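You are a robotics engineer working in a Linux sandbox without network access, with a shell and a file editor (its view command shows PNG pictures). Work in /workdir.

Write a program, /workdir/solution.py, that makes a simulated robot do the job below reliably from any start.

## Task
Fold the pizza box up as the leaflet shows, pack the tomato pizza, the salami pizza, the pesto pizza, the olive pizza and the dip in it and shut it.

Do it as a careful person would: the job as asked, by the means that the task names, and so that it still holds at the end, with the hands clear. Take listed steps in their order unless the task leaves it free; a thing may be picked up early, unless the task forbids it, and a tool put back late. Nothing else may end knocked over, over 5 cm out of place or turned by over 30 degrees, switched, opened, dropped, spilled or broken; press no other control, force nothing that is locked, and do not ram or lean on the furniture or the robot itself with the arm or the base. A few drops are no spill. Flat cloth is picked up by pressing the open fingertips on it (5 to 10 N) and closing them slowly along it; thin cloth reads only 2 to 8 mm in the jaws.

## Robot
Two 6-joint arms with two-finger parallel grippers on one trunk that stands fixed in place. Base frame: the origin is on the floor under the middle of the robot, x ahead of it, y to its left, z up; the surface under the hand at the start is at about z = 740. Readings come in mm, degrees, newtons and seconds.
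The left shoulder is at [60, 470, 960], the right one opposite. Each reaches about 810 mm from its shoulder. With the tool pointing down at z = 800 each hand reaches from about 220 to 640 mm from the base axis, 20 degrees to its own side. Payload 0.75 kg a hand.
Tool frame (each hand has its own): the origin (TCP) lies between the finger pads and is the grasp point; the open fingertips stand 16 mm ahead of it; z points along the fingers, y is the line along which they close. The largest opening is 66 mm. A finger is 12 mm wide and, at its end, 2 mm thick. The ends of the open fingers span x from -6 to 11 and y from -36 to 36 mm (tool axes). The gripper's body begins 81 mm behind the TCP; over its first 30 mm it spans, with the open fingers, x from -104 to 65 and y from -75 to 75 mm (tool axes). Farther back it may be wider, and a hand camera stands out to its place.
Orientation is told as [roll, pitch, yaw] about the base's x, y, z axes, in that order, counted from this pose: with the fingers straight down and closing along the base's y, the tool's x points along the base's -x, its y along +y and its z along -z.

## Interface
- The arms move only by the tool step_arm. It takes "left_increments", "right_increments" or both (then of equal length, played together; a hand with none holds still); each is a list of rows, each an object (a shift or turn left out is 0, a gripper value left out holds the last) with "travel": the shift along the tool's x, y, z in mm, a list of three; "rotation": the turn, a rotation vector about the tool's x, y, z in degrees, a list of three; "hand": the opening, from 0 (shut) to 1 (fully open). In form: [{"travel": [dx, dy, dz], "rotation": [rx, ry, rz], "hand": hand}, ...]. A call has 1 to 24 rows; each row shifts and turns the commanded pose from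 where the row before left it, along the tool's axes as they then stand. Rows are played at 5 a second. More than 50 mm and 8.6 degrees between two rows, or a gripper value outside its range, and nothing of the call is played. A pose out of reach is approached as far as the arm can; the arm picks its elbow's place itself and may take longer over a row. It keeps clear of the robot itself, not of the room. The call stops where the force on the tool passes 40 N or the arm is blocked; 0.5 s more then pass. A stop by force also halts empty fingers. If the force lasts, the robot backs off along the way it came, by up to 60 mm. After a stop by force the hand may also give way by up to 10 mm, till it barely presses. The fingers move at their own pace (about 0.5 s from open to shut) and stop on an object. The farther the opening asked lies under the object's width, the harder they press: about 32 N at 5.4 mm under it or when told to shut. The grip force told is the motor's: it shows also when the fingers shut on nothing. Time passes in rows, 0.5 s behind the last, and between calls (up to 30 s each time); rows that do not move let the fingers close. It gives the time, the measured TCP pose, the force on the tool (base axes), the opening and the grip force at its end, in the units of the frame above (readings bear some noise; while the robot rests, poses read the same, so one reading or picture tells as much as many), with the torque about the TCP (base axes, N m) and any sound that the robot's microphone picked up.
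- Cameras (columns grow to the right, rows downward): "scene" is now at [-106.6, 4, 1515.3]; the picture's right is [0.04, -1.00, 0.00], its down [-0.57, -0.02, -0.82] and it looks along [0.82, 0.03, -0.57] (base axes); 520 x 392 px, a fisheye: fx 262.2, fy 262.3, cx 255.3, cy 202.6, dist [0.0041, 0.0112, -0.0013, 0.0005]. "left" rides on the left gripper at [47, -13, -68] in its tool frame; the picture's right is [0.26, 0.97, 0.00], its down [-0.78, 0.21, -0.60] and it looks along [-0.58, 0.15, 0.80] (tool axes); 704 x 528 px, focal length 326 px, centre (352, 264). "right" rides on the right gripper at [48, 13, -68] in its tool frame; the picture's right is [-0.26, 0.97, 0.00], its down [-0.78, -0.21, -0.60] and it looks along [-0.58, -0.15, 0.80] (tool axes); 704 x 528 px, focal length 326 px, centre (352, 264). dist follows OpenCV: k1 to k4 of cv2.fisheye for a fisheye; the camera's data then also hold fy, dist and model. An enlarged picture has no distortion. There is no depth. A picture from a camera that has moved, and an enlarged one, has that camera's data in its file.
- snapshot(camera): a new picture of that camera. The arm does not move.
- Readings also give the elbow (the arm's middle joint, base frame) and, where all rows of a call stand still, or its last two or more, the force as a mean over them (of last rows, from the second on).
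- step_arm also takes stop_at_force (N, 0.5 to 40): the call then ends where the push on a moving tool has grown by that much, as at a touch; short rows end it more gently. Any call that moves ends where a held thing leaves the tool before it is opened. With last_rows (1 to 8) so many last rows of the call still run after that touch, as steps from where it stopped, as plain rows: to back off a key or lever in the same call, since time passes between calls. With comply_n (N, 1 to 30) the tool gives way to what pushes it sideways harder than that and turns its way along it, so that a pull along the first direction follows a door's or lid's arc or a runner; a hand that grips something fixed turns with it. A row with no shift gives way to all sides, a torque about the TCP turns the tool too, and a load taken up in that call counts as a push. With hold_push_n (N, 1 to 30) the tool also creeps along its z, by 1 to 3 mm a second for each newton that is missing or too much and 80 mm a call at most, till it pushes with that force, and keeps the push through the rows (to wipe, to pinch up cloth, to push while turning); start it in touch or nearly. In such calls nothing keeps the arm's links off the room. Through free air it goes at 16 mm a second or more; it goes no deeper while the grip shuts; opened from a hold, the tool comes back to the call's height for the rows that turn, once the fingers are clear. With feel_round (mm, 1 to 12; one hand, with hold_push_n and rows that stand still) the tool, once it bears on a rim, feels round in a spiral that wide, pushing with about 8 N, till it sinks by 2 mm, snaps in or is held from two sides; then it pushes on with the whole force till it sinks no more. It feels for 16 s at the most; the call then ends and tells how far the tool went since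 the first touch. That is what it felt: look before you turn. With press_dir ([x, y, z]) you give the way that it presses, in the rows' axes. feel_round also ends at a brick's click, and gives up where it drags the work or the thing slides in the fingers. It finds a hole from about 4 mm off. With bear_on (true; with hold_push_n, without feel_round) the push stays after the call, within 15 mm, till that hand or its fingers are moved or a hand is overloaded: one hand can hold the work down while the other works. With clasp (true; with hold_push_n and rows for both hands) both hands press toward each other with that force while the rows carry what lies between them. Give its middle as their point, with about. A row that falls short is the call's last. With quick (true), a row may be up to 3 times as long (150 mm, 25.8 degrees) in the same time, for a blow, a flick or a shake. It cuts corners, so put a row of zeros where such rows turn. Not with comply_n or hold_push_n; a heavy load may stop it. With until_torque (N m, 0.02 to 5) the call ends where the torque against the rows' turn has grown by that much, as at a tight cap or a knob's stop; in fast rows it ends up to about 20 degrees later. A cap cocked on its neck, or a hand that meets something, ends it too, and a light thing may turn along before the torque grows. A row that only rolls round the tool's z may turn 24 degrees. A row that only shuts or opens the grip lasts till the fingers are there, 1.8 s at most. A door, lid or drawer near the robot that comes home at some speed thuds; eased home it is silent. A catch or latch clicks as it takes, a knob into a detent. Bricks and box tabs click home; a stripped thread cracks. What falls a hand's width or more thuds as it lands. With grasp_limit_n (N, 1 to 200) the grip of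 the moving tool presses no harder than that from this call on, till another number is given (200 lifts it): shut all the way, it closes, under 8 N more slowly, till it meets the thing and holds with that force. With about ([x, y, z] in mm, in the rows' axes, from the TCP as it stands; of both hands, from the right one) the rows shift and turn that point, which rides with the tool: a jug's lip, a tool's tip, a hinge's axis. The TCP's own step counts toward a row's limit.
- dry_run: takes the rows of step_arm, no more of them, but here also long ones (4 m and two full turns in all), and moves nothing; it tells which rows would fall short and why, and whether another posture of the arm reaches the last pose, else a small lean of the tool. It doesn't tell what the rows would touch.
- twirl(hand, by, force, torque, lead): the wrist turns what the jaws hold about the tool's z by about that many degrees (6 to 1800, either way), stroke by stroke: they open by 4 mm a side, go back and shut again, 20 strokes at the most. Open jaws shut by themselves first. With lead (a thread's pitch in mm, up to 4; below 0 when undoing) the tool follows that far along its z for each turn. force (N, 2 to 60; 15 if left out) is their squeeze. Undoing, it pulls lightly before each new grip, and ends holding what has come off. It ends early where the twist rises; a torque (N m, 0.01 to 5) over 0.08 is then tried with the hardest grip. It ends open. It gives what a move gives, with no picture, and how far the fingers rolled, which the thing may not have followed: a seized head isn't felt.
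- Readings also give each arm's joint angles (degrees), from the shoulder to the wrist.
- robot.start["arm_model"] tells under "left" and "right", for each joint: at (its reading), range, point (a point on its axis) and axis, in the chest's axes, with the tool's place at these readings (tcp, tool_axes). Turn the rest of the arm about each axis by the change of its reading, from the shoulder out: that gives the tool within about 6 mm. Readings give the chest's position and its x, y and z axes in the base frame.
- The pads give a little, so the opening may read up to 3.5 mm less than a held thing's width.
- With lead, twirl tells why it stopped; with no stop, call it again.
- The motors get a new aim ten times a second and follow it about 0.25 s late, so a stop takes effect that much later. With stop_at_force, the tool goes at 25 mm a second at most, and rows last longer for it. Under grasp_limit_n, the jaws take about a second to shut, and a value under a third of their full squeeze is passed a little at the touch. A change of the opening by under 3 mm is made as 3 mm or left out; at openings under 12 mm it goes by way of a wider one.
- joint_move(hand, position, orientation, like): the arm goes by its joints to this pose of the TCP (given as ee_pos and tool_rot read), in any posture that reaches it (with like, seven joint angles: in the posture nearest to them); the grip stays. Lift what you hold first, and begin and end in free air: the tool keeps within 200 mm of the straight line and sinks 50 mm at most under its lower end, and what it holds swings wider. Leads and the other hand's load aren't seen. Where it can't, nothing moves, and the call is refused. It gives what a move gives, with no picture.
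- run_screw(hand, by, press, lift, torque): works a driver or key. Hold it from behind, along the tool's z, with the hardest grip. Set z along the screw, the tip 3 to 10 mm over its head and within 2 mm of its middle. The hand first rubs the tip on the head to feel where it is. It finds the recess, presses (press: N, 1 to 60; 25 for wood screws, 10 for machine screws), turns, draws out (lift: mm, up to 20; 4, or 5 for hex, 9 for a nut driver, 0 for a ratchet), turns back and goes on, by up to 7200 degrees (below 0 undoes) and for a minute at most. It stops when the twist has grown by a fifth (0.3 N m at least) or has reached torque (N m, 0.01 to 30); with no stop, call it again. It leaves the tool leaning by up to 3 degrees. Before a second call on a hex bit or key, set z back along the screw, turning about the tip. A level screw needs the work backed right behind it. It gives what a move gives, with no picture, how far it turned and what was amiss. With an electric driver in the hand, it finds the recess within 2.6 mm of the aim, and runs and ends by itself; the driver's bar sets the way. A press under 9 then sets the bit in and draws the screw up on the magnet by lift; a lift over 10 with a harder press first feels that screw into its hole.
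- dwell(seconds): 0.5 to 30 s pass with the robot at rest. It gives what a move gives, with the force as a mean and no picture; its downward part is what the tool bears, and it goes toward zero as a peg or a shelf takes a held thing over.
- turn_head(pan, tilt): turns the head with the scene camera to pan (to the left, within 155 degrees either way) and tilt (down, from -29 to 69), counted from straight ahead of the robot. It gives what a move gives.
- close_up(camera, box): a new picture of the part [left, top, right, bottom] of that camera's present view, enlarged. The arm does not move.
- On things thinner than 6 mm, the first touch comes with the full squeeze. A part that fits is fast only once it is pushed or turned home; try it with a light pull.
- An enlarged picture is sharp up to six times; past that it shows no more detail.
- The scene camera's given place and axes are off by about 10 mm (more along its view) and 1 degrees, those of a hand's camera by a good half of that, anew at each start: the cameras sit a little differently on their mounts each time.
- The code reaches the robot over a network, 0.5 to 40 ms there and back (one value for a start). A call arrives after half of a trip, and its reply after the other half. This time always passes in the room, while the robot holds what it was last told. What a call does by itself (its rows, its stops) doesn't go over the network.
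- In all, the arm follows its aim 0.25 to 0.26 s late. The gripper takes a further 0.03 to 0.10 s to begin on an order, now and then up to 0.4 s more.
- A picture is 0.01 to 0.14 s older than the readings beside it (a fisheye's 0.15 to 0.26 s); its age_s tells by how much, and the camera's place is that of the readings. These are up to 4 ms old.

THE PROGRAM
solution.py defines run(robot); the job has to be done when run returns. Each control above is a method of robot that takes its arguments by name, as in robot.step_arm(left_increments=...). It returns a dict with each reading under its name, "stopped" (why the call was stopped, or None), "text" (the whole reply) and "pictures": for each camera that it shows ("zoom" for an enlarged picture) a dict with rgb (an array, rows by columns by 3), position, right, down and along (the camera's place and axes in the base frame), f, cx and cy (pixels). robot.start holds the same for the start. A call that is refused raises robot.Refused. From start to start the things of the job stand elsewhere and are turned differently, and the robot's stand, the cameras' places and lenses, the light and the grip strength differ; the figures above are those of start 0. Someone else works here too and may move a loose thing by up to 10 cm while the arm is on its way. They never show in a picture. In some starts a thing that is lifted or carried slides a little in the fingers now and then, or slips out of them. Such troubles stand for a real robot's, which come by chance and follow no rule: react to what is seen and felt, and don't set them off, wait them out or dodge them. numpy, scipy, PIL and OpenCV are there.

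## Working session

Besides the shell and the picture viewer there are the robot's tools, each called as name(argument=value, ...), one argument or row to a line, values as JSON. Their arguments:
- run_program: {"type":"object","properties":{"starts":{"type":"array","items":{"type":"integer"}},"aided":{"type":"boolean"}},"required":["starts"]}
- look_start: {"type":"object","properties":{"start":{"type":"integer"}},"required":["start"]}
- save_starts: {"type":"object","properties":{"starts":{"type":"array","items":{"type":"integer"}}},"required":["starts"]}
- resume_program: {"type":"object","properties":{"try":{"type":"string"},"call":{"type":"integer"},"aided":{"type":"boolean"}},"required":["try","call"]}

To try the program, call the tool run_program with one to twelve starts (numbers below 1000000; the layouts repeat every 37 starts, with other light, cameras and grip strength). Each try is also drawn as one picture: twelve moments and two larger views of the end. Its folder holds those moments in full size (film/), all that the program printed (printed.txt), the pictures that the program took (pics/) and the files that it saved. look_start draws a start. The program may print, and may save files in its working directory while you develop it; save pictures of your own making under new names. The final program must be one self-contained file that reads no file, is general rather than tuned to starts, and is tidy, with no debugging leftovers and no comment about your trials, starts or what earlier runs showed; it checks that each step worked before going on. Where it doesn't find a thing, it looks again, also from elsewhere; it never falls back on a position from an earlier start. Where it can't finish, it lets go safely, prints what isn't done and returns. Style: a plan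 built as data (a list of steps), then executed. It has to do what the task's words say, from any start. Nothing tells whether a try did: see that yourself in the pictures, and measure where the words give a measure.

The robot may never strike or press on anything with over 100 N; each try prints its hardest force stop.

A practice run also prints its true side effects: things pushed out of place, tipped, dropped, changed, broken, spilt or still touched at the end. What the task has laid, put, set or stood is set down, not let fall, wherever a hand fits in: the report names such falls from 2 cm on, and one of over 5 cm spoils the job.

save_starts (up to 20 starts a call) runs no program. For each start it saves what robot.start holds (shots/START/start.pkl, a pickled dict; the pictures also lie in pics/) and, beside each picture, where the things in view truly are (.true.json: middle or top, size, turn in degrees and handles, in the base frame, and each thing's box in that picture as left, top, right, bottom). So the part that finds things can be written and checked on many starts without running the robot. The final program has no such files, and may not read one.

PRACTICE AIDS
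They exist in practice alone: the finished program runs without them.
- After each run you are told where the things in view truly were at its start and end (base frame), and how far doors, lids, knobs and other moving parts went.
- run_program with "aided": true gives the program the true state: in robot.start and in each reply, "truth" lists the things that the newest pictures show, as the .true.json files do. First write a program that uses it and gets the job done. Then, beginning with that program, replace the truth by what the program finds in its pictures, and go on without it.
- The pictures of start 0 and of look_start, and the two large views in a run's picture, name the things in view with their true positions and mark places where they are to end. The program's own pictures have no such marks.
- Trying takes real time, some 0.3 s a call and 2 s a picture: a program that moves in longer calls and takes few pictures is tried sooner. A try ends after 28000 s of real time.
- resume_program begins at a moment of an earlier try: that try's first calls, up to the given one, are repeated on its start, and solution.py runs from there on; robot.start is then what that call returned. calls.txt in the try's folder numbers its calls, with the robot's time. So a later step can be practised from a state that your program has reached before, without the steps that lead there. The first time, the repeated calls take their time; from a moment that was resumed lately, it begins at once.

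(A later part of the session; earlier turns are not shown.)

```bash
cd /workdir; cat src/d_cell.py; cat t10.py
```

```text
from b_servo import *
from c_vision import *


# ---------------------------------------------------------------------------- the work place

PARKED = {hand: pose(DOWN, [260, -400 * s, 980]) for hand, s in SIDE.items()}
WATCHING = {'left': pose(rz(-90) @ DOWN, [330, 330, 1000]), 'right': pose(rz(90) @ DOWN, [330, -310, 920])}
HEAD_POSES = [(0, 50), (20, 45), (-20, 45)]
DECK_X, DECK_Z = 174.0, 836.0  # the hands must keep beyond or above this edge of the robot's stand
BOARD = TABLE + 10
# Looks at the flat blank that tell an arm's errors: the point (u, v), the tool's tilt about x and y, its yaw and the distance.
SURVEY = {
    'left': [(60, 100, 0, 0, 90, 170), (0, 280, -45, 0, -45, 260), (60, 100, 30, -30, -90, 260), (60, 0, -45, 0, 90, 260),
             (-60, 200, 0, 45, -90, 260), (60, 280, 0, -30, -90, 210), (60, 100, -30, 30, -135, 260), (0, 200, 30, 0, 0, 210),
             (60, 200, 0, -45, 180, 210), (60, 280, -30, 30, -135, 260)],
    'right': [(60, 0, 0, 0, 180, 260), (60, -150, 45, 0, -135, 210), (60, -80, -30, -30, 90, 260), (-60, -80, 0, 45, 90, 260),
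              (60, 100, 20, -20, 45, 260), (0, -80, -30, -30, 180, 210), (0, 0, 45, 0, 45, 260), (60, 0, 30, 30, -45, 210),
              (60, -150, 0, -45, 180, 210), (60, -80, 45, 0, 180, 260)]}
USUAL_PLACE = on_table(325, -50, 0)


def hand_balls(hand, T, width):
    """Balls that stand for the fingers, the gripper and the forearm: their middles and radii."""
    finger = [(2.5, 1.5, 13, 3.5), (2.5, 4, 4, 6.5), (2, 7.5, -10, 10), (1, 12, -30, 15), (0, 15, -58, 21)]
    balls = [(x, s * (y + width / 2), z, r) for x, y, z, r in finger for s in (1, -1)]
    balls += [(0, y, -88, 23) for y in (-58, -20, 20, 58)] + [(52, 14 * SIDE[hand], -82, 18), (-92, 0, -118, 30), (-52, 0, -108, 25)]
    balls = np.array(balls + [(0, 0, z, 38) for z in (-125, -165, -205)], float)
    middles, q = apply(T, balls[:, :3]), inverse(hand, T)
    if q is None:
        return middles, balls[:, 3]
    elbow, wrist = chain(hand, q)[1][2:4]
    return np.vstack([middles, np.linspace(wrist, elbow, 7)]), np.append(balls[:, 3], [40] * 7)


class Cell(Body):
    """The robot with what it knows of its own errors, the box, the board and the food."""

    def __init__(self, robot):
        super().__init__(robot)
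        self.box, self.board, self.food = Box(USUAL_PLACE), None, {}
        self.head, self.head_mount, self.scene, self.notes = None, np.eye(4), None, {}

    # ------------------------------------------------------------------------ moving about

    def clearance(self, hand, T, width):
        """How far the hand and forearm keep from the box, the table, the stand and the other hand."""
        middles, radii = hand_balls(hand, T, width)
        other = self.arms[OTHER[hand]]
        others, their_radii = hand_balls(other.hand, other.tool(), other.width)
        stand = np.hypot(np.maximum(middles[:, 0] - DECK_X, 0), np.maximum(middles[:, 2] - DECK_Z, 0))
        apart = (norm(middles[:, None] - others, axis=2) - their_radii).min(1) - 10
        return (np.min([self.box.distance(middles), middles[:, 2] - TABLE, stand, apart], axis=0) - radii).min()

    def route(self, hand, T, height):
        """Poses that lead to T at no less than this height, with the wrist turning by its joints on the way across."""
        arm = self.arms[hand]
        A, B = (up(P, max(height - P[2, 3], 0)) for P in (arm.goal, T))
        a, b = inverse(hand, inv(arm.base) @ A, arm.aimed), inverse(hand, inv(arm.base) @ B)
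        if a is None or b is None:
            return None
        n = int(max(norm(B[:3, 3] - A[:3, 3]) / 35, abs(b - a).max() / 8)) + 1
        across = [pose((arm.base @ forward(hand, a + t * (b - a)))[:3, :3], A[:3, 3] + t * (B[:3, 3] - A[:3, 3]))
                  for t in np.arange(1, n + 1) / n]
        poses = [row.pose for row in line(arm.goal, [A])] + across + [row.pose for row in line(B, [T])]
        return poses if all(inverse(hand, inv(arm.base) @ P) is not None for P in poses) else None

    def travel(self, hand, T, width=None, **options):
        """To T by the lowest route that keeps clear of things."""
        arm, best = self.arms[hand], (-np.inf, None)
        opening = arm.width if width is None else width
        wanted = min(15, self.clearance(hand, arm.goal, opening) - 1, self.clearance(hand, T, opening) - 1)
        for height in (0, 835, 870, 910, 960, 1010):
            poses = self.route(hand, T, height)
            if poses:
                best = max(best, (min(self.clearance(hand, P, opening) for P in poses), poses), key=lambda option: option[0])
            if best[0] >= wanted:
                break
        if best[1] is None:
            raise Trouble(f'the {hand} hand has no way there')
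        arm.bias = np.zeros(6)
        self.play({hand: [Row(P, width, ZERO) for P in best[1]]}, **options)

    def withdraw(self, *hands, to=WATCHING):
        """The hands go where they hide little and their cameras face the box."""
        for hand in hands:
            if not np.allclose(self.arms[hand].goal, to[hand]) or self.arms[hand].width < OPEN - 2:
                self.travel(hand, to[hand])
                self.play({hand: [Row(to[hand], OPEN)]}, squeeze=200)
            if not self.arms[hand].known:
                self.regain_track(hand)
                self.move(hand, [to[hand]])

    def recover(self):
        """After trouble: each hand lets go, backs out the way it came in and withdraws."""
        for hand, arm in self.arms.items():
            if self.clearance(hand, arm.tool(), arm.width) < 25:
                T, width = arm.tool(), min(arm.width + 14, OPEN)
                exits = [up(back(T, d), dz) for d, dz in ((60, 0), (45, 35), (0, 60))]
                exits = [P for P in exits if margin(hand, [P]) > -20] or exits
                out = max(exits, key=lambda P: sum(min(self.clearance(hand, between(T, P, t), width), 10) for t in (0.2, 0.5, 1)))
                self.play({hand: [Row(T, width, ZERO)] * 2 + line(T, [out], mm=15)}, squeeze=200)
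        self.withdraw(*SIDE)

    # ------------------------------------------------------------------------ looking

    def turn_head(self, pan, tilt):
        if self.head != (pan, tilt):
            self.call('turn_head', pan=pan, tilt=tilt)
            self.wait(2.5)
            self.head, self.scene = (pan, tilt), self.call('snapshot', camera='scene')['pictures']['scene']

    def head_view(self, points, border=8):
        """A close-up of the part of the head's view that holds these points."""
        q = apply(inv(stated_camera(self.scene) @ self.head_mount), points)
        r = np.hypot(q[:, 0], q[:, 1])
        xy = [self.scene['cx'], self.scene['cy']] + self.scene['f'] * q[:, :2] * (np.arctan2(r, q[:, 2]) / (r + 1e-6))[:, None]
        part = np.clip([xy.min(0) - border, xy.max(0) + border], 0, [519, 391])
        picture = self.call('close_up', camera='scene', box=[int(x) for x in part.ravel()])['pictures']['zoom']
        return View(picture, stated_camera(picture) @ self.head_mount)

    def hand_view(self, hand):
        picture = self.call('snapshot', camera=hand)['pictures'][hand]
        return View(picture, self.arms[hand].tool() @ self.arms[hand].mount)

    def table_view(self):
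        return self.head_view([[x, y, TABLE] for x in (200, 660) for y in (-430, 450)], border=0)

    def fit_box(self, views, watched, reach):
        """Fits the box near where it was. `watched` lists groups of creases, with their ranges, that may have turned."""
        steady = ~carried_by(watched)
        box = search_place(views, self.box, reach, reach / 4, np.clip(reach / 5, 3, 10), steady)
        box = Fit(views, box, ON_TABLE, radii=(8, 5, 3) if reach > 30 else (4, 2.5), among=steady).box
        for i, group in enumerate(watched):
            box = search_angles(views, box, group, carried_by([group]) & ~carried_by(watched[i + 1:]))
        creases = {name: 5 if any(name in group for group in watched) else 1 for name in CREASES if abs(box.angles[name]) > 3}
        return Fit(views, box, (0.01, 0.01, 1, 3, 3, 0.01), creases, radii=(3, 2, 1.5, 1.5))

    def look(self, watched=(), hands=()):
        """Measures the box anew; where it isn't found, with more cameras, farther about and with the head turned."""
        views = [self.head_view(self.box.edges())] + [self.hand_view(hand) for hand in hands]
        fit = self.fit_box(views, watched, 15)
        for head in HEAD_POSES:
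            if fit.sound(70):
                break
            self.turn_head(*head)
            views = [self.table_view()] + [self.hand_view(hand) for hand in SIDE]
            self.turn_head(*HEAD_POSES[0])
            fit = max([self.fit_box(views, watched, reach) for reach in (15, 130)], key=lambda f: f.matched.sum() - 3 * f.missing.sum())
        if fit.matched.sum() < 50:
            raise Trouble('the box is not to be seen')
        self.box = fit.box
        return fit

    def confirm(self):
        """A last look before a hand closes in. The box may have shifted a little, but not been moved away."""
        before = self.box.frame
        self.look()
        if norm(apply(self.box.frame, [[0, -150, 0], [0, 250, 0]]) - apply(before, [[0, -150, 0], [0, 250, 0]]), axis=1).max() > 14:
            raise Trouble('the box has been moved')

    # ------------------------------------------------------------------------ learning the robot's errors

    def sight_blank(self):
        """The blank as the head's stated pose has it."""
        for head in HEAD_POSES:
            self.turn_head(*head)
            view = self.table_view()
            rough = Fit([view], search_place([view], Box(USUAL_PLACE), 170, 42, 10), (0.01, 0.01, 10, 20, 20, 0.01), radii=(15, 10, 6, 4)).box
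            if Fit([view], rough, (0.7, 0.7, 2, 30, 30, 15)).sound(90):
                return rough
        raise Trouble('the flat blank is not to be seen')

    def survey_pose(self, hand, look):
        """The pose for one look of the survey, shifted toward the usual place as far as the arm needs."""
        u, v, tilt_x, tilt_y, yaw, distance = look
        R = rotation([tilt_x, tilt_y, 0]) @ rz(yaw) @ DOWN
        for share in (1, 0.75, 0.5, 0.25, 0):
            T = tool_at(R, apply(between(USUAL_PLACE, self.box.frame, share), [u, v, 0]),
                        apply(self.arms[hand].mount, [0, -0.25 * distance, distance]))
            if margin(hand, [T]) > 14 and 250 < T[0, 3] < 500 and T[1, 3] * SIDE[hand] < 300 and back(T, 130)[0, 3] > 190:
                break
        return T

    def survey(self, hand):
        """Pictures of the blank from many postures, each with the arm's reading."""
        arm, sightings = self.arms[hand], []
        poses = [self.survey_pose(hand, look) for look in SURVEY[hand]]
        while poses:
            self.travel(hand, poses.pop(int(np.argmin([abs(inverse(hand, T) - arm.aimed).max() for T in poses]))))
            sightings.append(Sighting(hand, self.hand_view(hand), arm.q, arm.mount, self.box))
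        self.withdraw(hand, to=PARKED)
        return sightings

    def calibrate(self):
        """Learns the errors of both arms and all cameras from the flat blank, and where that lies."""
        for hand, arm in self.arms.items():
            self.regain_track(hand)
            arm.offsets, arm.base, self.head_mount = np.zeros(6), np.eye(4), np.eye(4)
            arm.mount = inv(arm.reading) @ stated_camera(self.call('snapshot', camera=hand)['pictures'][hand])
        self.withdraw(*SIDE, to=PARKED)
        self.box = self.sight_blank()
        sightings = self.survey('left') + self.survey('right')
        self.turn_head(*HEAD_POSES[0])
        edges = self.box.edges()
        views = [self.head_view(edges[part]) for part in (EDGE_POINTS[:, 1] < 100, EDGE_POINTS[:, 1] > 60)]
        seen = Fit(views, self.box, (0.7, 0.7, 2, 30, 30, 15), radii=(10, 6, 4, 3, 2, 1.5, 1.5))
        if not seen.sound(120):
            raise Trouble('the blank was moved during the survey')
        errors = solve_errors(sightings, self.box.frame)
        self.box = Box(on_table(*errors[:3]))
        for hand, arm in self.arms.items():
            arm.offsets, arm.base, askew = arm_errors(hand, errors)
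            arm.mount, arm.goal = arm.mount @ askew, arm.tool()
        self.head_mount = inv(views[0].camera) @ self.box.frame @ inv(seen.box.frame) @ views[0].camera
        self.board = find_board(self.table_view())


def arm_errors(hand, errors):
    """From the solved vector: the joints' offsets, the shoulder's misplacement and the hand camera's."""
    own, root = errors[3:].reshape(2, 18)[list(SIDE).index(hand)], shift(*shoulder(hand))
    return own[:6], root @ twist(own[6:12]) @ inv(root), twist(own[12:])


class Sighting:
    """One hand camera's picture of the flat blank, and where that lies as seen from the camera."""

    def __init__(self, hand, view, q, mount, box):
        self.hand, self.view, self.q, self.mount = hand, view, q, mount
        self.take(Fit([view], search_place([view], box, 72, 10, 8), (3, 3, 5, 30, 30, 12), radii=(20, 14, 10, 7, 5, 3, 2, 1.5, 1.5)))

    def take(self, fit):
        self.seen, self.sound = inv(self.view.camera) @ fit.box.frame, fit.sound(60)
        tool = inv(self.mount @ self.seen)
        carry = np.kron(np.eye(2), tool[:3, :3])
        carry[3:, :3] = np.radians(np.cross(tool[:3, 3], tool[:3, :3].T).T)
        play = carry @ np.diag([0.12] * 3 + [0.35] * 3) ** 2 @ carry.T
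        self.weight = np.linalg.cholesky(inv(inv(fit.information + 1e-4 * np.eye(6)) + play)).T

    def camera(self, errors):
        offsets, base, askew = arm_errors(self.hand, errors)
        return base @ forward(self.hand, self.q + offsets) @ self.mount @ askew

    def misfit(self, errors):
        return self.weight @ twist_of(inv(self.camera(errors) @ self.seen) @ on_table(*errors[:3]))


def solve_errors(sightings, rough):
    """The blank's place and both arms' errors that agree best with all sightings."""
    doubt = np.tile([2] * 6 + [0.3] * 3 + [2] * 3 + [0.6] * 3 + [4, 4, 7], 2)

    def solve(start, loss):
        misfits = lambda x: np.concatenate([s.misfit(x) for s in sightings if s.sound] + [x[3:] / doubt])
        return least_squares(misfits, start, loss=loss, f_scale=2.5, max_nfev=15).x

    errors = solve(solve(np.r_[rough[:2, 3], yaw_of(rough), np.zeros(36)], 'soft_l1'), 'cauchy')
    for s in sightings:
        s.view.camera = s.camera(errors)
        s.take(Fit([s.view], Box(on_table(*errors[:3])), (1, 1, 1, 4, 4, 4), radii=(5, 3, 2, 1.5, 1.5)))
    errors = solve(errors, 'cauchy')
    for hand in SIDE:
        if sum(s.sound and norm(s.misfit(errors)) < 5 for s in sightings if s.hand == hand) < 7:
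            raise Trouble(f'the {hand} hand\'s pictures of the blank do not agree')
    return errors


def plan_view(view, corner, size, z, scale=1.0):
    """The level plane at height z as seen from above: rows run along x and columns along y from the corner."""
    x, y = np.meshgrid(*(corner[i] + (np.arange(int(size[i] * scale)) + 0.5) / scale for i in (0, 1)), indexing='ij')
    return sample(view.rgb, view.project(np.dstack([x, y, np.full(x.shape, z)]))[0])


def find_board(view):
    """The foot of the dark board's near edge: x at y = 0, its slope, and the y of both its ends."""
    corner = np.array([440, -450])
    red = plan_view(view, corner, (170, 860), TABLE)[..., 0]
    dark = (red[9:-4] < 0.55 * red[:-13]) & (red[13:] < 0.55 * red[:-13])
    y = np.flatnonzero(dark.any(0))
    x, y = dark.argmax(0)[y] + 9 + corner[0], y + corner[1]
    lines = [(slope, np.histogram(x - slope * y, np.arange(430, 620, 3))) for slope in np.arange(-0.2, 0.2, 0.005)]
    slope, (counts, bins) = max(lines, key=lambda option: option[1][0].max())
    on = abs(x - slope * y - bins[counts.argmax()] - 1.5) < 3
    if on.sum() < 200:
        raise Trouble('the board is not to be seen')
    return (*np.polyfit(y[on], x[on], 1)[::-1], *np.percentile(y[on], [0.5, 99.5]))
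from t6 import *
from d_cell import *
OUT=pickle.load(open('all6.pkl','rb')); print(len(EDGE_POINTS))
for s,(b,obs,t,x) in OUT.items():
    d=pickle.load(open(f'runs/069_start{s}/data.pkl','rb')); Z=[p for h,r,p in d['pics'] if h=='zoom']
    B=on_table(*x[:3]); v=View(Z[1],stated_camera(Z[1])); f=Fit([v],b,(0.7,0.7,2,30,30,15)); v.camera=B@inv(f.box.frame)@v.camera
    print(s,np.array(find_board(v)),B[0,3]-t['centre'][0])
    t0=time.time(); S=[Sighting(o['h'],View(o['p'],o['T']@o['mount']),o['q'],o['mount'],b) for o in obs]; e=solve_errors(S,b.frame); print(e[:3],time.time()-t0,[round(norm(a.misfit(e)),1) for a in S])
```

```bash
cd /workdir; cat dev/ops.py
```

```text
from bot import *
Z=np.zeros(3); I3=np.eye(3)
def P3(T,p): return (T@np.r_[p,1.])[:3]
def up(T,dz): return T_of(I3,[0,0,dz])@T
def shift(*p): return T_of(I3,p)
def low_x(R): return 2.5+5*np.clip(-R[2,0]*8,-1,1)
def st(b,tag,*hs):
    print(b.n,tag,*[f"{h[0]}:e{b.err(h)} F{b.arm[h].force} w{b.arm[h].width} g{b.r[h+'_grasp_force']}" for h in hs],b.angles())
def free(b,h,Ts,w=None,tol=None,**kw):
    if not isinstance(Ts,list): Ts=[Ts]
    ok=b.play({h:[(T,w,Z) for T,_ in b.via(h,Ts,**kw)]})
    if tol: b.settle(h,tol)
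    else: b.arm[h].learn()
    return ok
def wait(b,t): b.call('dwell',seconds=t)
def span(a,c,step): return np.linspace(a,c,int(abs(c-a)/step)+2)
def ray(a): return np.array([cosd(a),sind(a)])
def set_of(th,n=1): return 0.65*(th-12*n)
def face(a,L,th,knee=0,r=None):
    """point of the outer face, r from the crease, seen from the pinning fingertip"""
    return np.array([a,-1.5])+knee*ray(th/2)+((L if r is None else r)-knee)*ray(th)+1.5*ray(th-90)
def opening(a,L,th,phi,knee=0):
    e=face(a,L,th,knee); n=ray(th-90)
    w=e@ray(phi)-0.087*(e@ray(phi+90))
    if th>phi+60: w=max(w,e@n/(ray(phi)@n))
    return w
def rolling(a,L,th0,th1,knee=0,step=6):
    s=max(face(a,L,th0,knee)[1],0); out=[]
    for th in span(th0,th1,step):
        e=face(a,L,th,knee); phi=min(np.degrees(np.arctan2(e[1],e[0])-np.arcsin(min(s/np.hypot(*e),0.9))),50)
        out.append((phi,opening(a,L,th,phi,knee)))
    return out
def pressing(a,L,th0,th1,knee=0,step=6):
    out=[]
    for th in span(th0,th1,step):
        e=face(a,L,th,knee,0.68*L); phi=min(np.degrees(np.arctan2(e[1],e[0])),0.9*(th-th0),49)
        out.append((phi,opening(a,L,th,phi,knee)))
    return out
class Fold:
    """H: origin on the table under the crease, x outward, z up"""
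    def __init__(s,b,h,H,L,ys,knee=0,be=0,key=None): s.__dict__.update(locals()); s.arm=b.arm[h]; s.off=np.zeros(3)
    def rot(s,phi): return Ry(-phi)@Rx(s.be)@frame([0,0,-1],y=[s.ys,0,0])
    def byB(s,t,w,x,z): R=s.rot(-t); return s.H@at(R,[s.L+x,0,z],(low_x(R),s.ys*w/2,16.5))
    def byA(s,a,phi,w,z=3.5): R=s.rot(phi); return shift(*s.off)@s.H@at(R,[-a,0,z+1.5*max(sind(phi),0)],(low_x(R),-s.ys*w/2,16.5))
    def force(s,x,z): return s.H[:3,:3]@[-x,0,-z]
    def tipA(s): T=inv(s.H)@s.arm.true(); return P3(T,[low_x(T),-s.ys*s.arm.width/2,16.5])
    def log(s,tag): print(s.b.n,tag,'A',s.tipA(),'F',s.arm.force@s.H[:3,:3],'w',s.arm.width,'g',s.b.r[s.h+'_grasp_force'],s.b.angles())
    def rebase(s,a,phi):
        """the fingertip is where the card holds it"""
        w=s.arm.width; tip=[2.5,-s.ys*w/2,16.5]; d=(P3(s.arm.true(),tip)-P3(s.byA(a,phi,w),tip))*[0,0,1]; s.off=s.off+d; s.arm.qd=s.arm.joints(shift(*d)@s.arm.goal)
    def run(s,a,path,F,per=4,**kw):
        rows=[(p,w,v) for (p,w),v in zip(path+path[-1:],[None]+[w for p,w in path])]; rec=[]
        for i in range(0,len(rows),per):
            s.b.play({s.h:[(s.byA(a,p,w),v,F) for p,w,v in rows[i:i+per]]},**kw); s.rebase(a,rows[i:i+per][-1][0]); f=s.arm.force@s.H[:3,:3]; rec.append(f"{f[0]:.0f},{f[2]:.0f}")
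        print(s.b.n,'run',' '.join(rec),s.off)
    def pry(s,a=9,top=40):
        b,h,L,arm=s.b,s.h,s.L,s.arm; w1=min(L+a,62); w0=min(w1+7,66); t0=np.degrees(np.arcsin(5/w0)); t1=np.degrees(np.arcsin(3/w1))
        free(b,h,s.byB(t0,w0,3,45),w0); free(b,h,s.byB(t0,w0,3,5),tol=1,step=12)
        b.play({h:[(s.byB(t0,w0,x,z),None,s.force(0,f)) for x,z,f in((3,2,0),(3,0.5,1),(1,0.5,2),(-1.5,0.5,2))]+[(s.byB(t0,w,-1.5,0.5),w,s.force(1,3)) for w in span(w0,w1,3)[1:]]+[(s.byB(t1,w1,-1.5,0.5),None,s.force(1,f)) for f in (4,8)]},grasp_limit_n=11); s.log('bite')
        a=-s.tipA()[0]; s.bear(a,-t1,arm.width)
        return s.roll(a,[-t1,-1,2,*range(5,top,3)],2,L-6)
    def bear(s,a,phi,w):
        s.press=20; s.rebase(a,phi); s.b.play({s.h:[(s.byA(a,phi,w),None,s.force(1,s.press))]}); s.log(f'bear k{s.arm.k:.2f} x{s.arm.extra} b{s.arm.bias}'); s.rebase(a,phi)
    def roll(s,a,phis,per,least,sq=11,pull=2):
        b,h,arm=s.b,s.h,s.arm; rec=[]
        for i in range(0,len(phis),per):
            ps=phis[i:i+per]
            b.play({h:[(s.byA(a,p,arm.width),arm.width-7,s.force(pull,s.press)) for p in ps]},grasp_limit_n=sq); g=b.r[h+'_grasp_force']; s.rebase(a,ps[-1])
            f=arm.force@s.H[:3,:3]; rec.append(f"w{arm.width:.0f} g{g:.0f} F{f[0]:.0f},{f[2]:.0f} k{arm.k:.1f} {b.truth[s.key]['now']:.0f}")
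            if arm.width<least or (g<2 and i>per): break
        print(b.n,'roll','|'.join(rec),s.off)
        ok=not(arm.width<least or g<2)
        if ok: wait(b,4)
        s.release(a,ps[-1],arm.width)
        return ok
    def again(s,th,a=8):
        phi=0; w=opening(a,s.L,th,phi,s.knee); s.place(a,phi,min(w+8,66)); s.bear(a,phi,s.arm.width)
        s.b.play({s.h:[(s.byA(a,phi,x),x,s.force(1,s.press)) for x in span(s.arm.width,w+1,4)[1:]]},grasp_limit_n=11); s.rebase(a,phi)
        return s.roll(a,list(span(phi,48,4)),3,0.6*s.L)
    def release(s,a,phi,w):
        s.b.play({s.h:[(s.byA(a,p,x),x,s.force(0,4)) for p,x in [(phi,x) for x in span(w,66,8)[1:]]+[(p,66) for p in span(phi,20,7)[1:]]]},grasp_limit_n=200)
        T=s.arm.true(); free(s.b,s.h,[up(T,6),T@shift(0,0,-70)])
    def stroke(s,a,path,hold=4):
        w=min(path[0][1]+8,66); s.place(a,path[0][0],w); s.rebase(a,path[0][0])
        ok=s.run(a,[(path[0][0],x) for x in span(w,min(path[0][1],66),8)[1:]]+[(p,min(w,66)) for p,w in path],s.force(0,15)); wait(s.b,hold); s.log('top')
        s.release(a,*path[-1]); return ok
    def place(s,a,phi,w):
        free(s.b,s.h,[s.byA(a,phi,w,70),s.byA(a,phi,w,8)],w,tol=1)
        s.b.play({s.h:[(s.byA(a,phi,w,4),None,Z),(s.byA(a,phi,w),None,s.force(0,8))]})
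def fold(b,h,where,L,ys,key,knee=0,goal=88,tries=7,amax=99):
    n=2 if knee else 1; extra=0
    for i in range(tries):
        f=Fold(b,h,crease(look(b,h),*where),L,ys,knee,key=key)
        th=b.truth[key]['now']+(b.truth['wall top']['now'] if knee else 0); print(b.n,'ANGLE',key,th,b.angles())
        if th>goal-3: return True
        if th<8: f.pry()
        elif th<32: f.again(th)
        elif th<min(60,goal-25): f.stroke(9,rolling(9,L,th-3,th+76,knee))
        else:
            a=min(0.84*L,60-face(0,L,th,knee)[0],amax); f.stroke(a,pressing(a,L,th-3,goal/0.65+12*n+extra+5,knee),8); extra+=5
def pin(b,h,B,p,R,F=14,w=0):
    L=at(R,[*p,3],(low_x(R),0,16.5)); travel(b,h,up(B@L,90),w); free(b,h,up(B@L,6),tol=1.5)
    b.play({h:[(up(B@L,1),None,Z),(B@L,None,[0,0,-F])]})
def unpin(b,h,dz=70): free(b,h,[up(b.arm[h].true(),8),up(b.arm[h].true(),dz)])

def lean(h,deg,yaw=0): return Rx(deg*SIDE[h])@Rz(yaw)@R0
def both(b,goals,w=None,F=Z,step=25,**kw):
    """both hands through their lists of poses, in step with each other"""
    paths={h:[] for h in goals}; last={h:b.arm[h].goal for h in goals}
    for i in range(len(next(iter(goals.values())))):
        n=max(int(max(dist(last[h],goals[h][i])[0]/step,dist(last[h],goals[h][i])[1]/7))+1 for h in goals)
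        for h in goals: paths[h]+=[(interp(last[h],goals[h][i],(k+1)/n),w,F) for k in range(n)]; last[h]=goals[h][i]
    return b.play(paths,**kw)
def drag(b,B,G,spots={'right':(0,-60),'left':(0,190)},P=7):
    R={h:lean(h,15) for h in spots}; tipat=lambda h,T,z:at(R[h],P3(T,[*spots[h],z]),(low_x(R[h]),0,16.5))
    both(b,{h:[tipat(h,B,70),tipat(h,B,8)] for h in spots},0)
    for h in spots: b.settle(h,1.5)
    b.play({h:[(tipat(h,B,4),None,Z),(tipat(h,B,3),None,[0,0,-P])] for h in spots})
    n=int(max(dist(tipat(h,B,3),tipat(h,G,3))[0] for h in spots)/12)+2
    F={h:0.5*P*unit(tipat(h,G,3)[:3,3]-tipat(h,B,3)[:3,3])+[0,0,-P] for h in spots}
    b.play({h:[(tipat(h,interp(B,G,(i+1)/n),3),None,F[h]) for i in range(n)] for h in spots}); 
    for i in range(1):
        for h in spots: F[h]=F[h]-0.7*b.err(h)*[1,1,0]
        b.play({h:[(tipat(h,G,3),None,F[h])]*2 for h in spots})
    both(b,{h:[up(b.arm[h].true(),6),up(b.arm[h].true(),70)] for h in spots})
PARK={'left':T_of(R0,[300,330,950]),'right':T_of(R0,[300,-330,950])}
def park(b,*hs): both(b,{h:[PARK[h]] for h in hs})
def look(b,cam='scene'):
    b.snap(cam); return boxT(b)
def crease(B,yaw,*p): return B@T_of(Rz(yaw),[*p,0])

def reach(h,T):
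    q=ik(h,T)
    return -99 if q is None else min((q-LIM[:,0]).min(),(LIM[:,1]-q).min(),q[2]-18)
def ear(b,h,B,su,sv,side,now,top=146,r=42,z=36,tilt=0):
    """su,sv: which corner; the hand takes the ear by its faces from above and turns it about its crease"""
    hinge=lambda a:B@about([su*86.5,0,1.5],[0,-su,0],np.interp(a,[now,now+30],[side,min(side,89)]))@about([0,sv*88.3,1.5],[sv,0,0],a)
    best=None
    for f in (1,-1):
        L=at(frame([-su,0,0],y=[0,0,f]),[su*(86.5+z),sv*(88.3+r),1.5])
        m=min(reach(h,hinge(a)@L) for a in span(now,top,10)); q=np.array([ik(h,hinge(a)@L) for a in span(now,top,10)]) if m>-99 else None
        if q is not None and abs(np.diff(q,axis=0)).max()>60: m=-50
        if best is None or m>best[0]: best=m,L
    m,L=best; T=lambda a:hinge(a)@L
    travel(b,h,T(now)@shift(0,0,-45),24); free(b,h,T(now),tol=1.5)
    b.play({h:[(T(now),0)]},grasp_limit_n=20)
    b.play({h:[(T(a),None) for a in span(now,top,7)[1:]]}); wait(b,6)
    b.play({h:[(T(a),None) for a in span(top,set_of(top),7)[1:]]+[(T(set_of(top)),18)]*3},grasp_limit_n=200)
    free(b,h,T(set_of(top))@shift(0,0,-45)); st(b,'ear',h)
def travel(b,h,T,w=None):
    """by the joints, so that the wrist takes the way that is open to it"""
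    a=b.arm[h]; q0=a.qd+a.dq; q1=ik(h,inv(a.base)@T); A=a.goal; n=int(max(dist(A,T)[0]/35,abs(q1-q0).max()/8))+1
    path=[]
    for i in range(1,n+1):
        M=a.base@fk(h,q0+(q1-q0)*i/n); M[:3,3]=A[:3,3]+(T[:3,3]-A[:3,3])*i/n; path.append((M,w,Z))
    b.play({h:path}); a.learn()

def chain(fw,wt,iw,r):
    """outer face of the inner wall, r from its crease"""
    return np.array([0,1.5])+50.1*ray(fw)+6.6*ray(fw+wt)+r*ray(fw+wt+iw)+1.5*ray(fw+wt+iw-90)
def raise_front(b,h,B,iw,t0=48,s=22,top=92):
    f=Fold(b,h,crease(B,-90,0,-91.7),0,-1); T=f.byB
    travel(b,h,T(t0,66,118,70),66); free(b,h,[T(t0,66,118,15),T(t0,66,112,5)],step=12,tol=1.5); free(b,h,T(t0,66,86,4),step=8)
    pts=[chain(a,0,iw+8,s+6*max(1-a/30,0)) for a in span(0,top,6)]
    for i in range(0,len(pts),4):
        b.play({h:[(T(t0,66,*p),None,f.force(2,0)) for p in pts[i:i+4]]})
    wait(b,3)
    free(b,h,[T(t0,66,30,70),T(t0,66,100,40)]); st(b,'back',h)
def roll_front(b,h,B,fw,iw,zB=36,t0=47):
    f=Fold(b,h,crease(B,-90,0,-91.7),0,-1)
    def pose(a,wt,iw,r,xB,F):
        A=chain(a,wt,iw,r); t=float(np.clip(np.degrees(np.arctan2(A[1]-zB,max(xB-A[0],1))),-2,t0)); w=max((xB-A[0])/cosd(t),0)
        return f.byB(t,w,*(A+w*ray(-t))),w,f.force(*(-F*ray(a+wt+iw+90)))
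    keys=[(fw-14,5,iw,36,112,0),(70,5,iw,36,72,0),(90,5,iw,36,25,0),(90,18,32,36,12,0),(91,38,48,36,8,0),(85,15,22,36,16,0),(85,15,22,10,18,0),(90,38,38,10,14,6),(90,65,38,10,14,12),(90,92,38,10,14,14),(90,95,38,10,14,18),(90,92,50,18,8,8),(90,92,58,24,3,6),(90,88,76,29,2,5),(90,90,92,32,1.5,5)]
    T,w,_=pose(*keys[0]); free(b,h,T,w)
    for k0,k1 in zip(keys,keys[1:]):
        k0,k1=np.array(k0),np.array(k1); n=int(max(abs(k1-k0)[:3].sum()/7,abs(k1-k0)[3]/5))+1
        b.play({h:[pose(*(k0+(k1-k0)*(i+1)/n)) for i in range(n)]},grasp_limit_n=15); st(b,f'roll{k1}',h)
    return f
def ready(b,h,B):
    a=b.arm[h]; free(b,h,up(a.goal,max(860-a.goal[2,3],1)))
    travel(b,h,T_of(R0,[320,B[1,3]-SIDE[h]*190,890]))

def lidpt(beta,gam,s,d=-1.5): return np.array([91.5,1.5])+50*ray(beta)+s*ray(gam)+d*ray(gam+90)
def flappt(beta,gam,th,r,d=-1.5): return lidpt(beta,gam,173.3,0)+r*ray(gam+th)+d*ray(gam+th+90)
def plane(B,p,lam,y=0,z=16.5,u=0):
    """hand leaning lam toward the lid end, the point (2.5,y,z) of the tool at p=(v,z)"""
    return B@at(Rx(-lam)@R0,[u,*p],(2.5,y,z))
def lift_lid(b,B,th,top=62):
    h='left'; T=lambda s,z=0:plane(B,flappt(s,s,th,20,0),90-s-th,0,16.5+z)
    travel(b,h,T(0,45),24); free(b,h,T(0),tol=1.5); b.play({h:[(T(0),0)]},grasp_limit_n=20)
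    b.play({h:[(T(s),None) for s in span(0,top,5)[1:]]}); st(b,'lifted',h); wait(b,4)
    b.play({h:[(T(s),None) for s in span(top,set_of(top),6)[1:]]+[(T(set_of(top)),24)]*3},grasp_limit_n=200)
    free(b,h,T(set_of(top),45)); st(b,'lid',h)
def swing(b,B,s0,keys,w=54):
    h='left'
    def pose(gam,s,lam,d): return plane(B,lidpt(min(gam,90),gam,s,d),lam,-w/2)
    if s0 is not None: travel(b,h,pose(*keys[0])@shift(0,0,-50),w); free(b,h,pose(*keys[0]),tol=1.5)
    for k0,k1 in zip(keys,keys[1:]):
        k0,k1=np.array(k0,float),np.array(k1,float); n=int(max(abs(k1-k0)/[4,8,6,4]))+1
        b.play({h:[(pose(*(k0+(k1-k0)*(i+1)/n)),None,Z) for i in range(n)]}); st(b,f'swing{k1}',h)
def lift_lid(b,B,th,top=90,w=40):
    h='left'
    def T(be,k=1,d=-1.5): return plane(B,flappt(be,be+10*k,th+7*k,24,d),np.interp(be,[0,20,90],[50,50,12]),w/2)
    travel(b,h,T(0,0,-6)@shift(0,0,-45),w); free(b,h,T(0,0,-6),tol=1.5)
    for part in np.array_split(span(0,top,4),3):
        b.play({h:[(T(x,min(x/12,1)),None,Z) for x in part]}); st(b,'lift',h)
    wait(b,4)
    b.play({h:[(T(x,(x-30)/(top-30)),None,Z) for x in span(top,30,5)]}); st(b,'lid',h)
    free(b,h,T(30,0)@shift(0,15,-45)); st(b,'lid',h)

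def lid_frame(B,bw,lid): return B@about([0,91.5,1.5],[1,0,0],bw)@about([0,141.5,1.5],[1,0,0],lid)
def wing_grip(Lf,su,th,f,al=25,r=24,v=284):
    return Lf@about([su*82.1,0,1.5],[0,-su,0],th)@at(frame([-su*sind(al),-cosd(al),0],y=[0,0,f]),[su*(82.1+r),v,1.5])
def wing_pinch(Lf,su,th,f,al=28,rho=29,v=276):
    hf=(180-th)/2; bis=np.array([-su*cosd(hf),0,sind(hf)]); m=np.array([su*sind(hf),0,cosd(hf)])
    R=frame(sind(al)*bis-[0,cosd(al),0],y=f*m)
    return Lf@at(R,[su*82.1,v,1.5]+bis*(rho*cosd(hf)-1.5*sind(hf)),(2.5+5*np.sign(R[:,0]@bis),0,16.5)),2*rho*sind(hf)+3*cosd(hf)
def now(b,k): return b.truth[k]['now']
def lift_lid(b,B,th,top=90,w=40):
    h='left'
    def T(be,k=1,d=-1.5,r=26): return plane(B,flappt(be,be+10*k,th+10*k,r,d),np.interp(be,[0,20,90],[50,50,12]),w/2)
    travel(b,h,up(T(0,0,-6,60),40),w); free(b,h,up(T(0,0,-6,52),-8),tol=1.5); free(b,h,T(0,0,-6),step=8)
    for part in np.array_split(span(0,top,4),3):
        b.play({h:[(T(x,min(x/12,1)),None,Z) for x in part]}); st(b,'lift',h)
    wait(b,4)
    b.play({h:[(T(x,(x-30)/(top-30)),None,Z) for x in span(top,30,5)]}); st(b,'lid',h)
    free(b,h,T(30,0)@shift(0,15,-45)); st(b,'lid',h)
def wing1(b,su,top=118):
    h='left'; Lf=lid_frame(look(b),now(b,'back wall'),now(b,'lid')); T=lambda a:wing_grip(Lf,su,a,-1)
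    travel(b,h,T(0)@shift(0,0,-50),24); free(b,h,T(0),tol=1.5); st(b,'at',h)
    b.play({h:[(T(0),0)]},grasp_limit_n=28); st(b,'grip',h)
    for part in np.array_split(span(0,top,7)[1:],3): b.play({h:[(T(a),None) for a in part]}); st(b,'turn',h)
    wait(b,4)
    b.play({h:[(T(a),None) for a in span(top,set_of(top),7)[1:]]+[(T(set_of(top)),18)]*3},grasp_limit_n=200)
    free(b,h,T(set_of(top))@shift(0,0,-50)); st(b,'wing',h)
def wing2(b,su,top=156):
    h='left'; Lf=lid_frame(look(b),now(b,'back wall'),now(b,'lid')); th=now(b,('right' if su>0 else 'left')+' lid wing'); T=lambda a:wing_pinch(Lf,su,a,-1)
    T0,w0=T(th); travel(b,h,T0@shift(0,0,-50),w0+12); free(b,h,T0,tol=1.5); st(b,'at',h)
    b.play({h:[(T0,w0+5),(T0,w0)]})
    for part in np.array_split(span(th,top,6)[1:],4): b.play({h:[T(a) for a in part]}); st(b,'pinch',h)
    wait(b,6)
    b.play({h:[T(a) for a in span(top,set_of(top),7)[1:]]+[(T(set_of(top))[0],T(set_of(top))[1]+12)]*2})
    free(b,h,T(set_of(top))[0]@shift(0,0,-50)); st(b,'wing',h)
```

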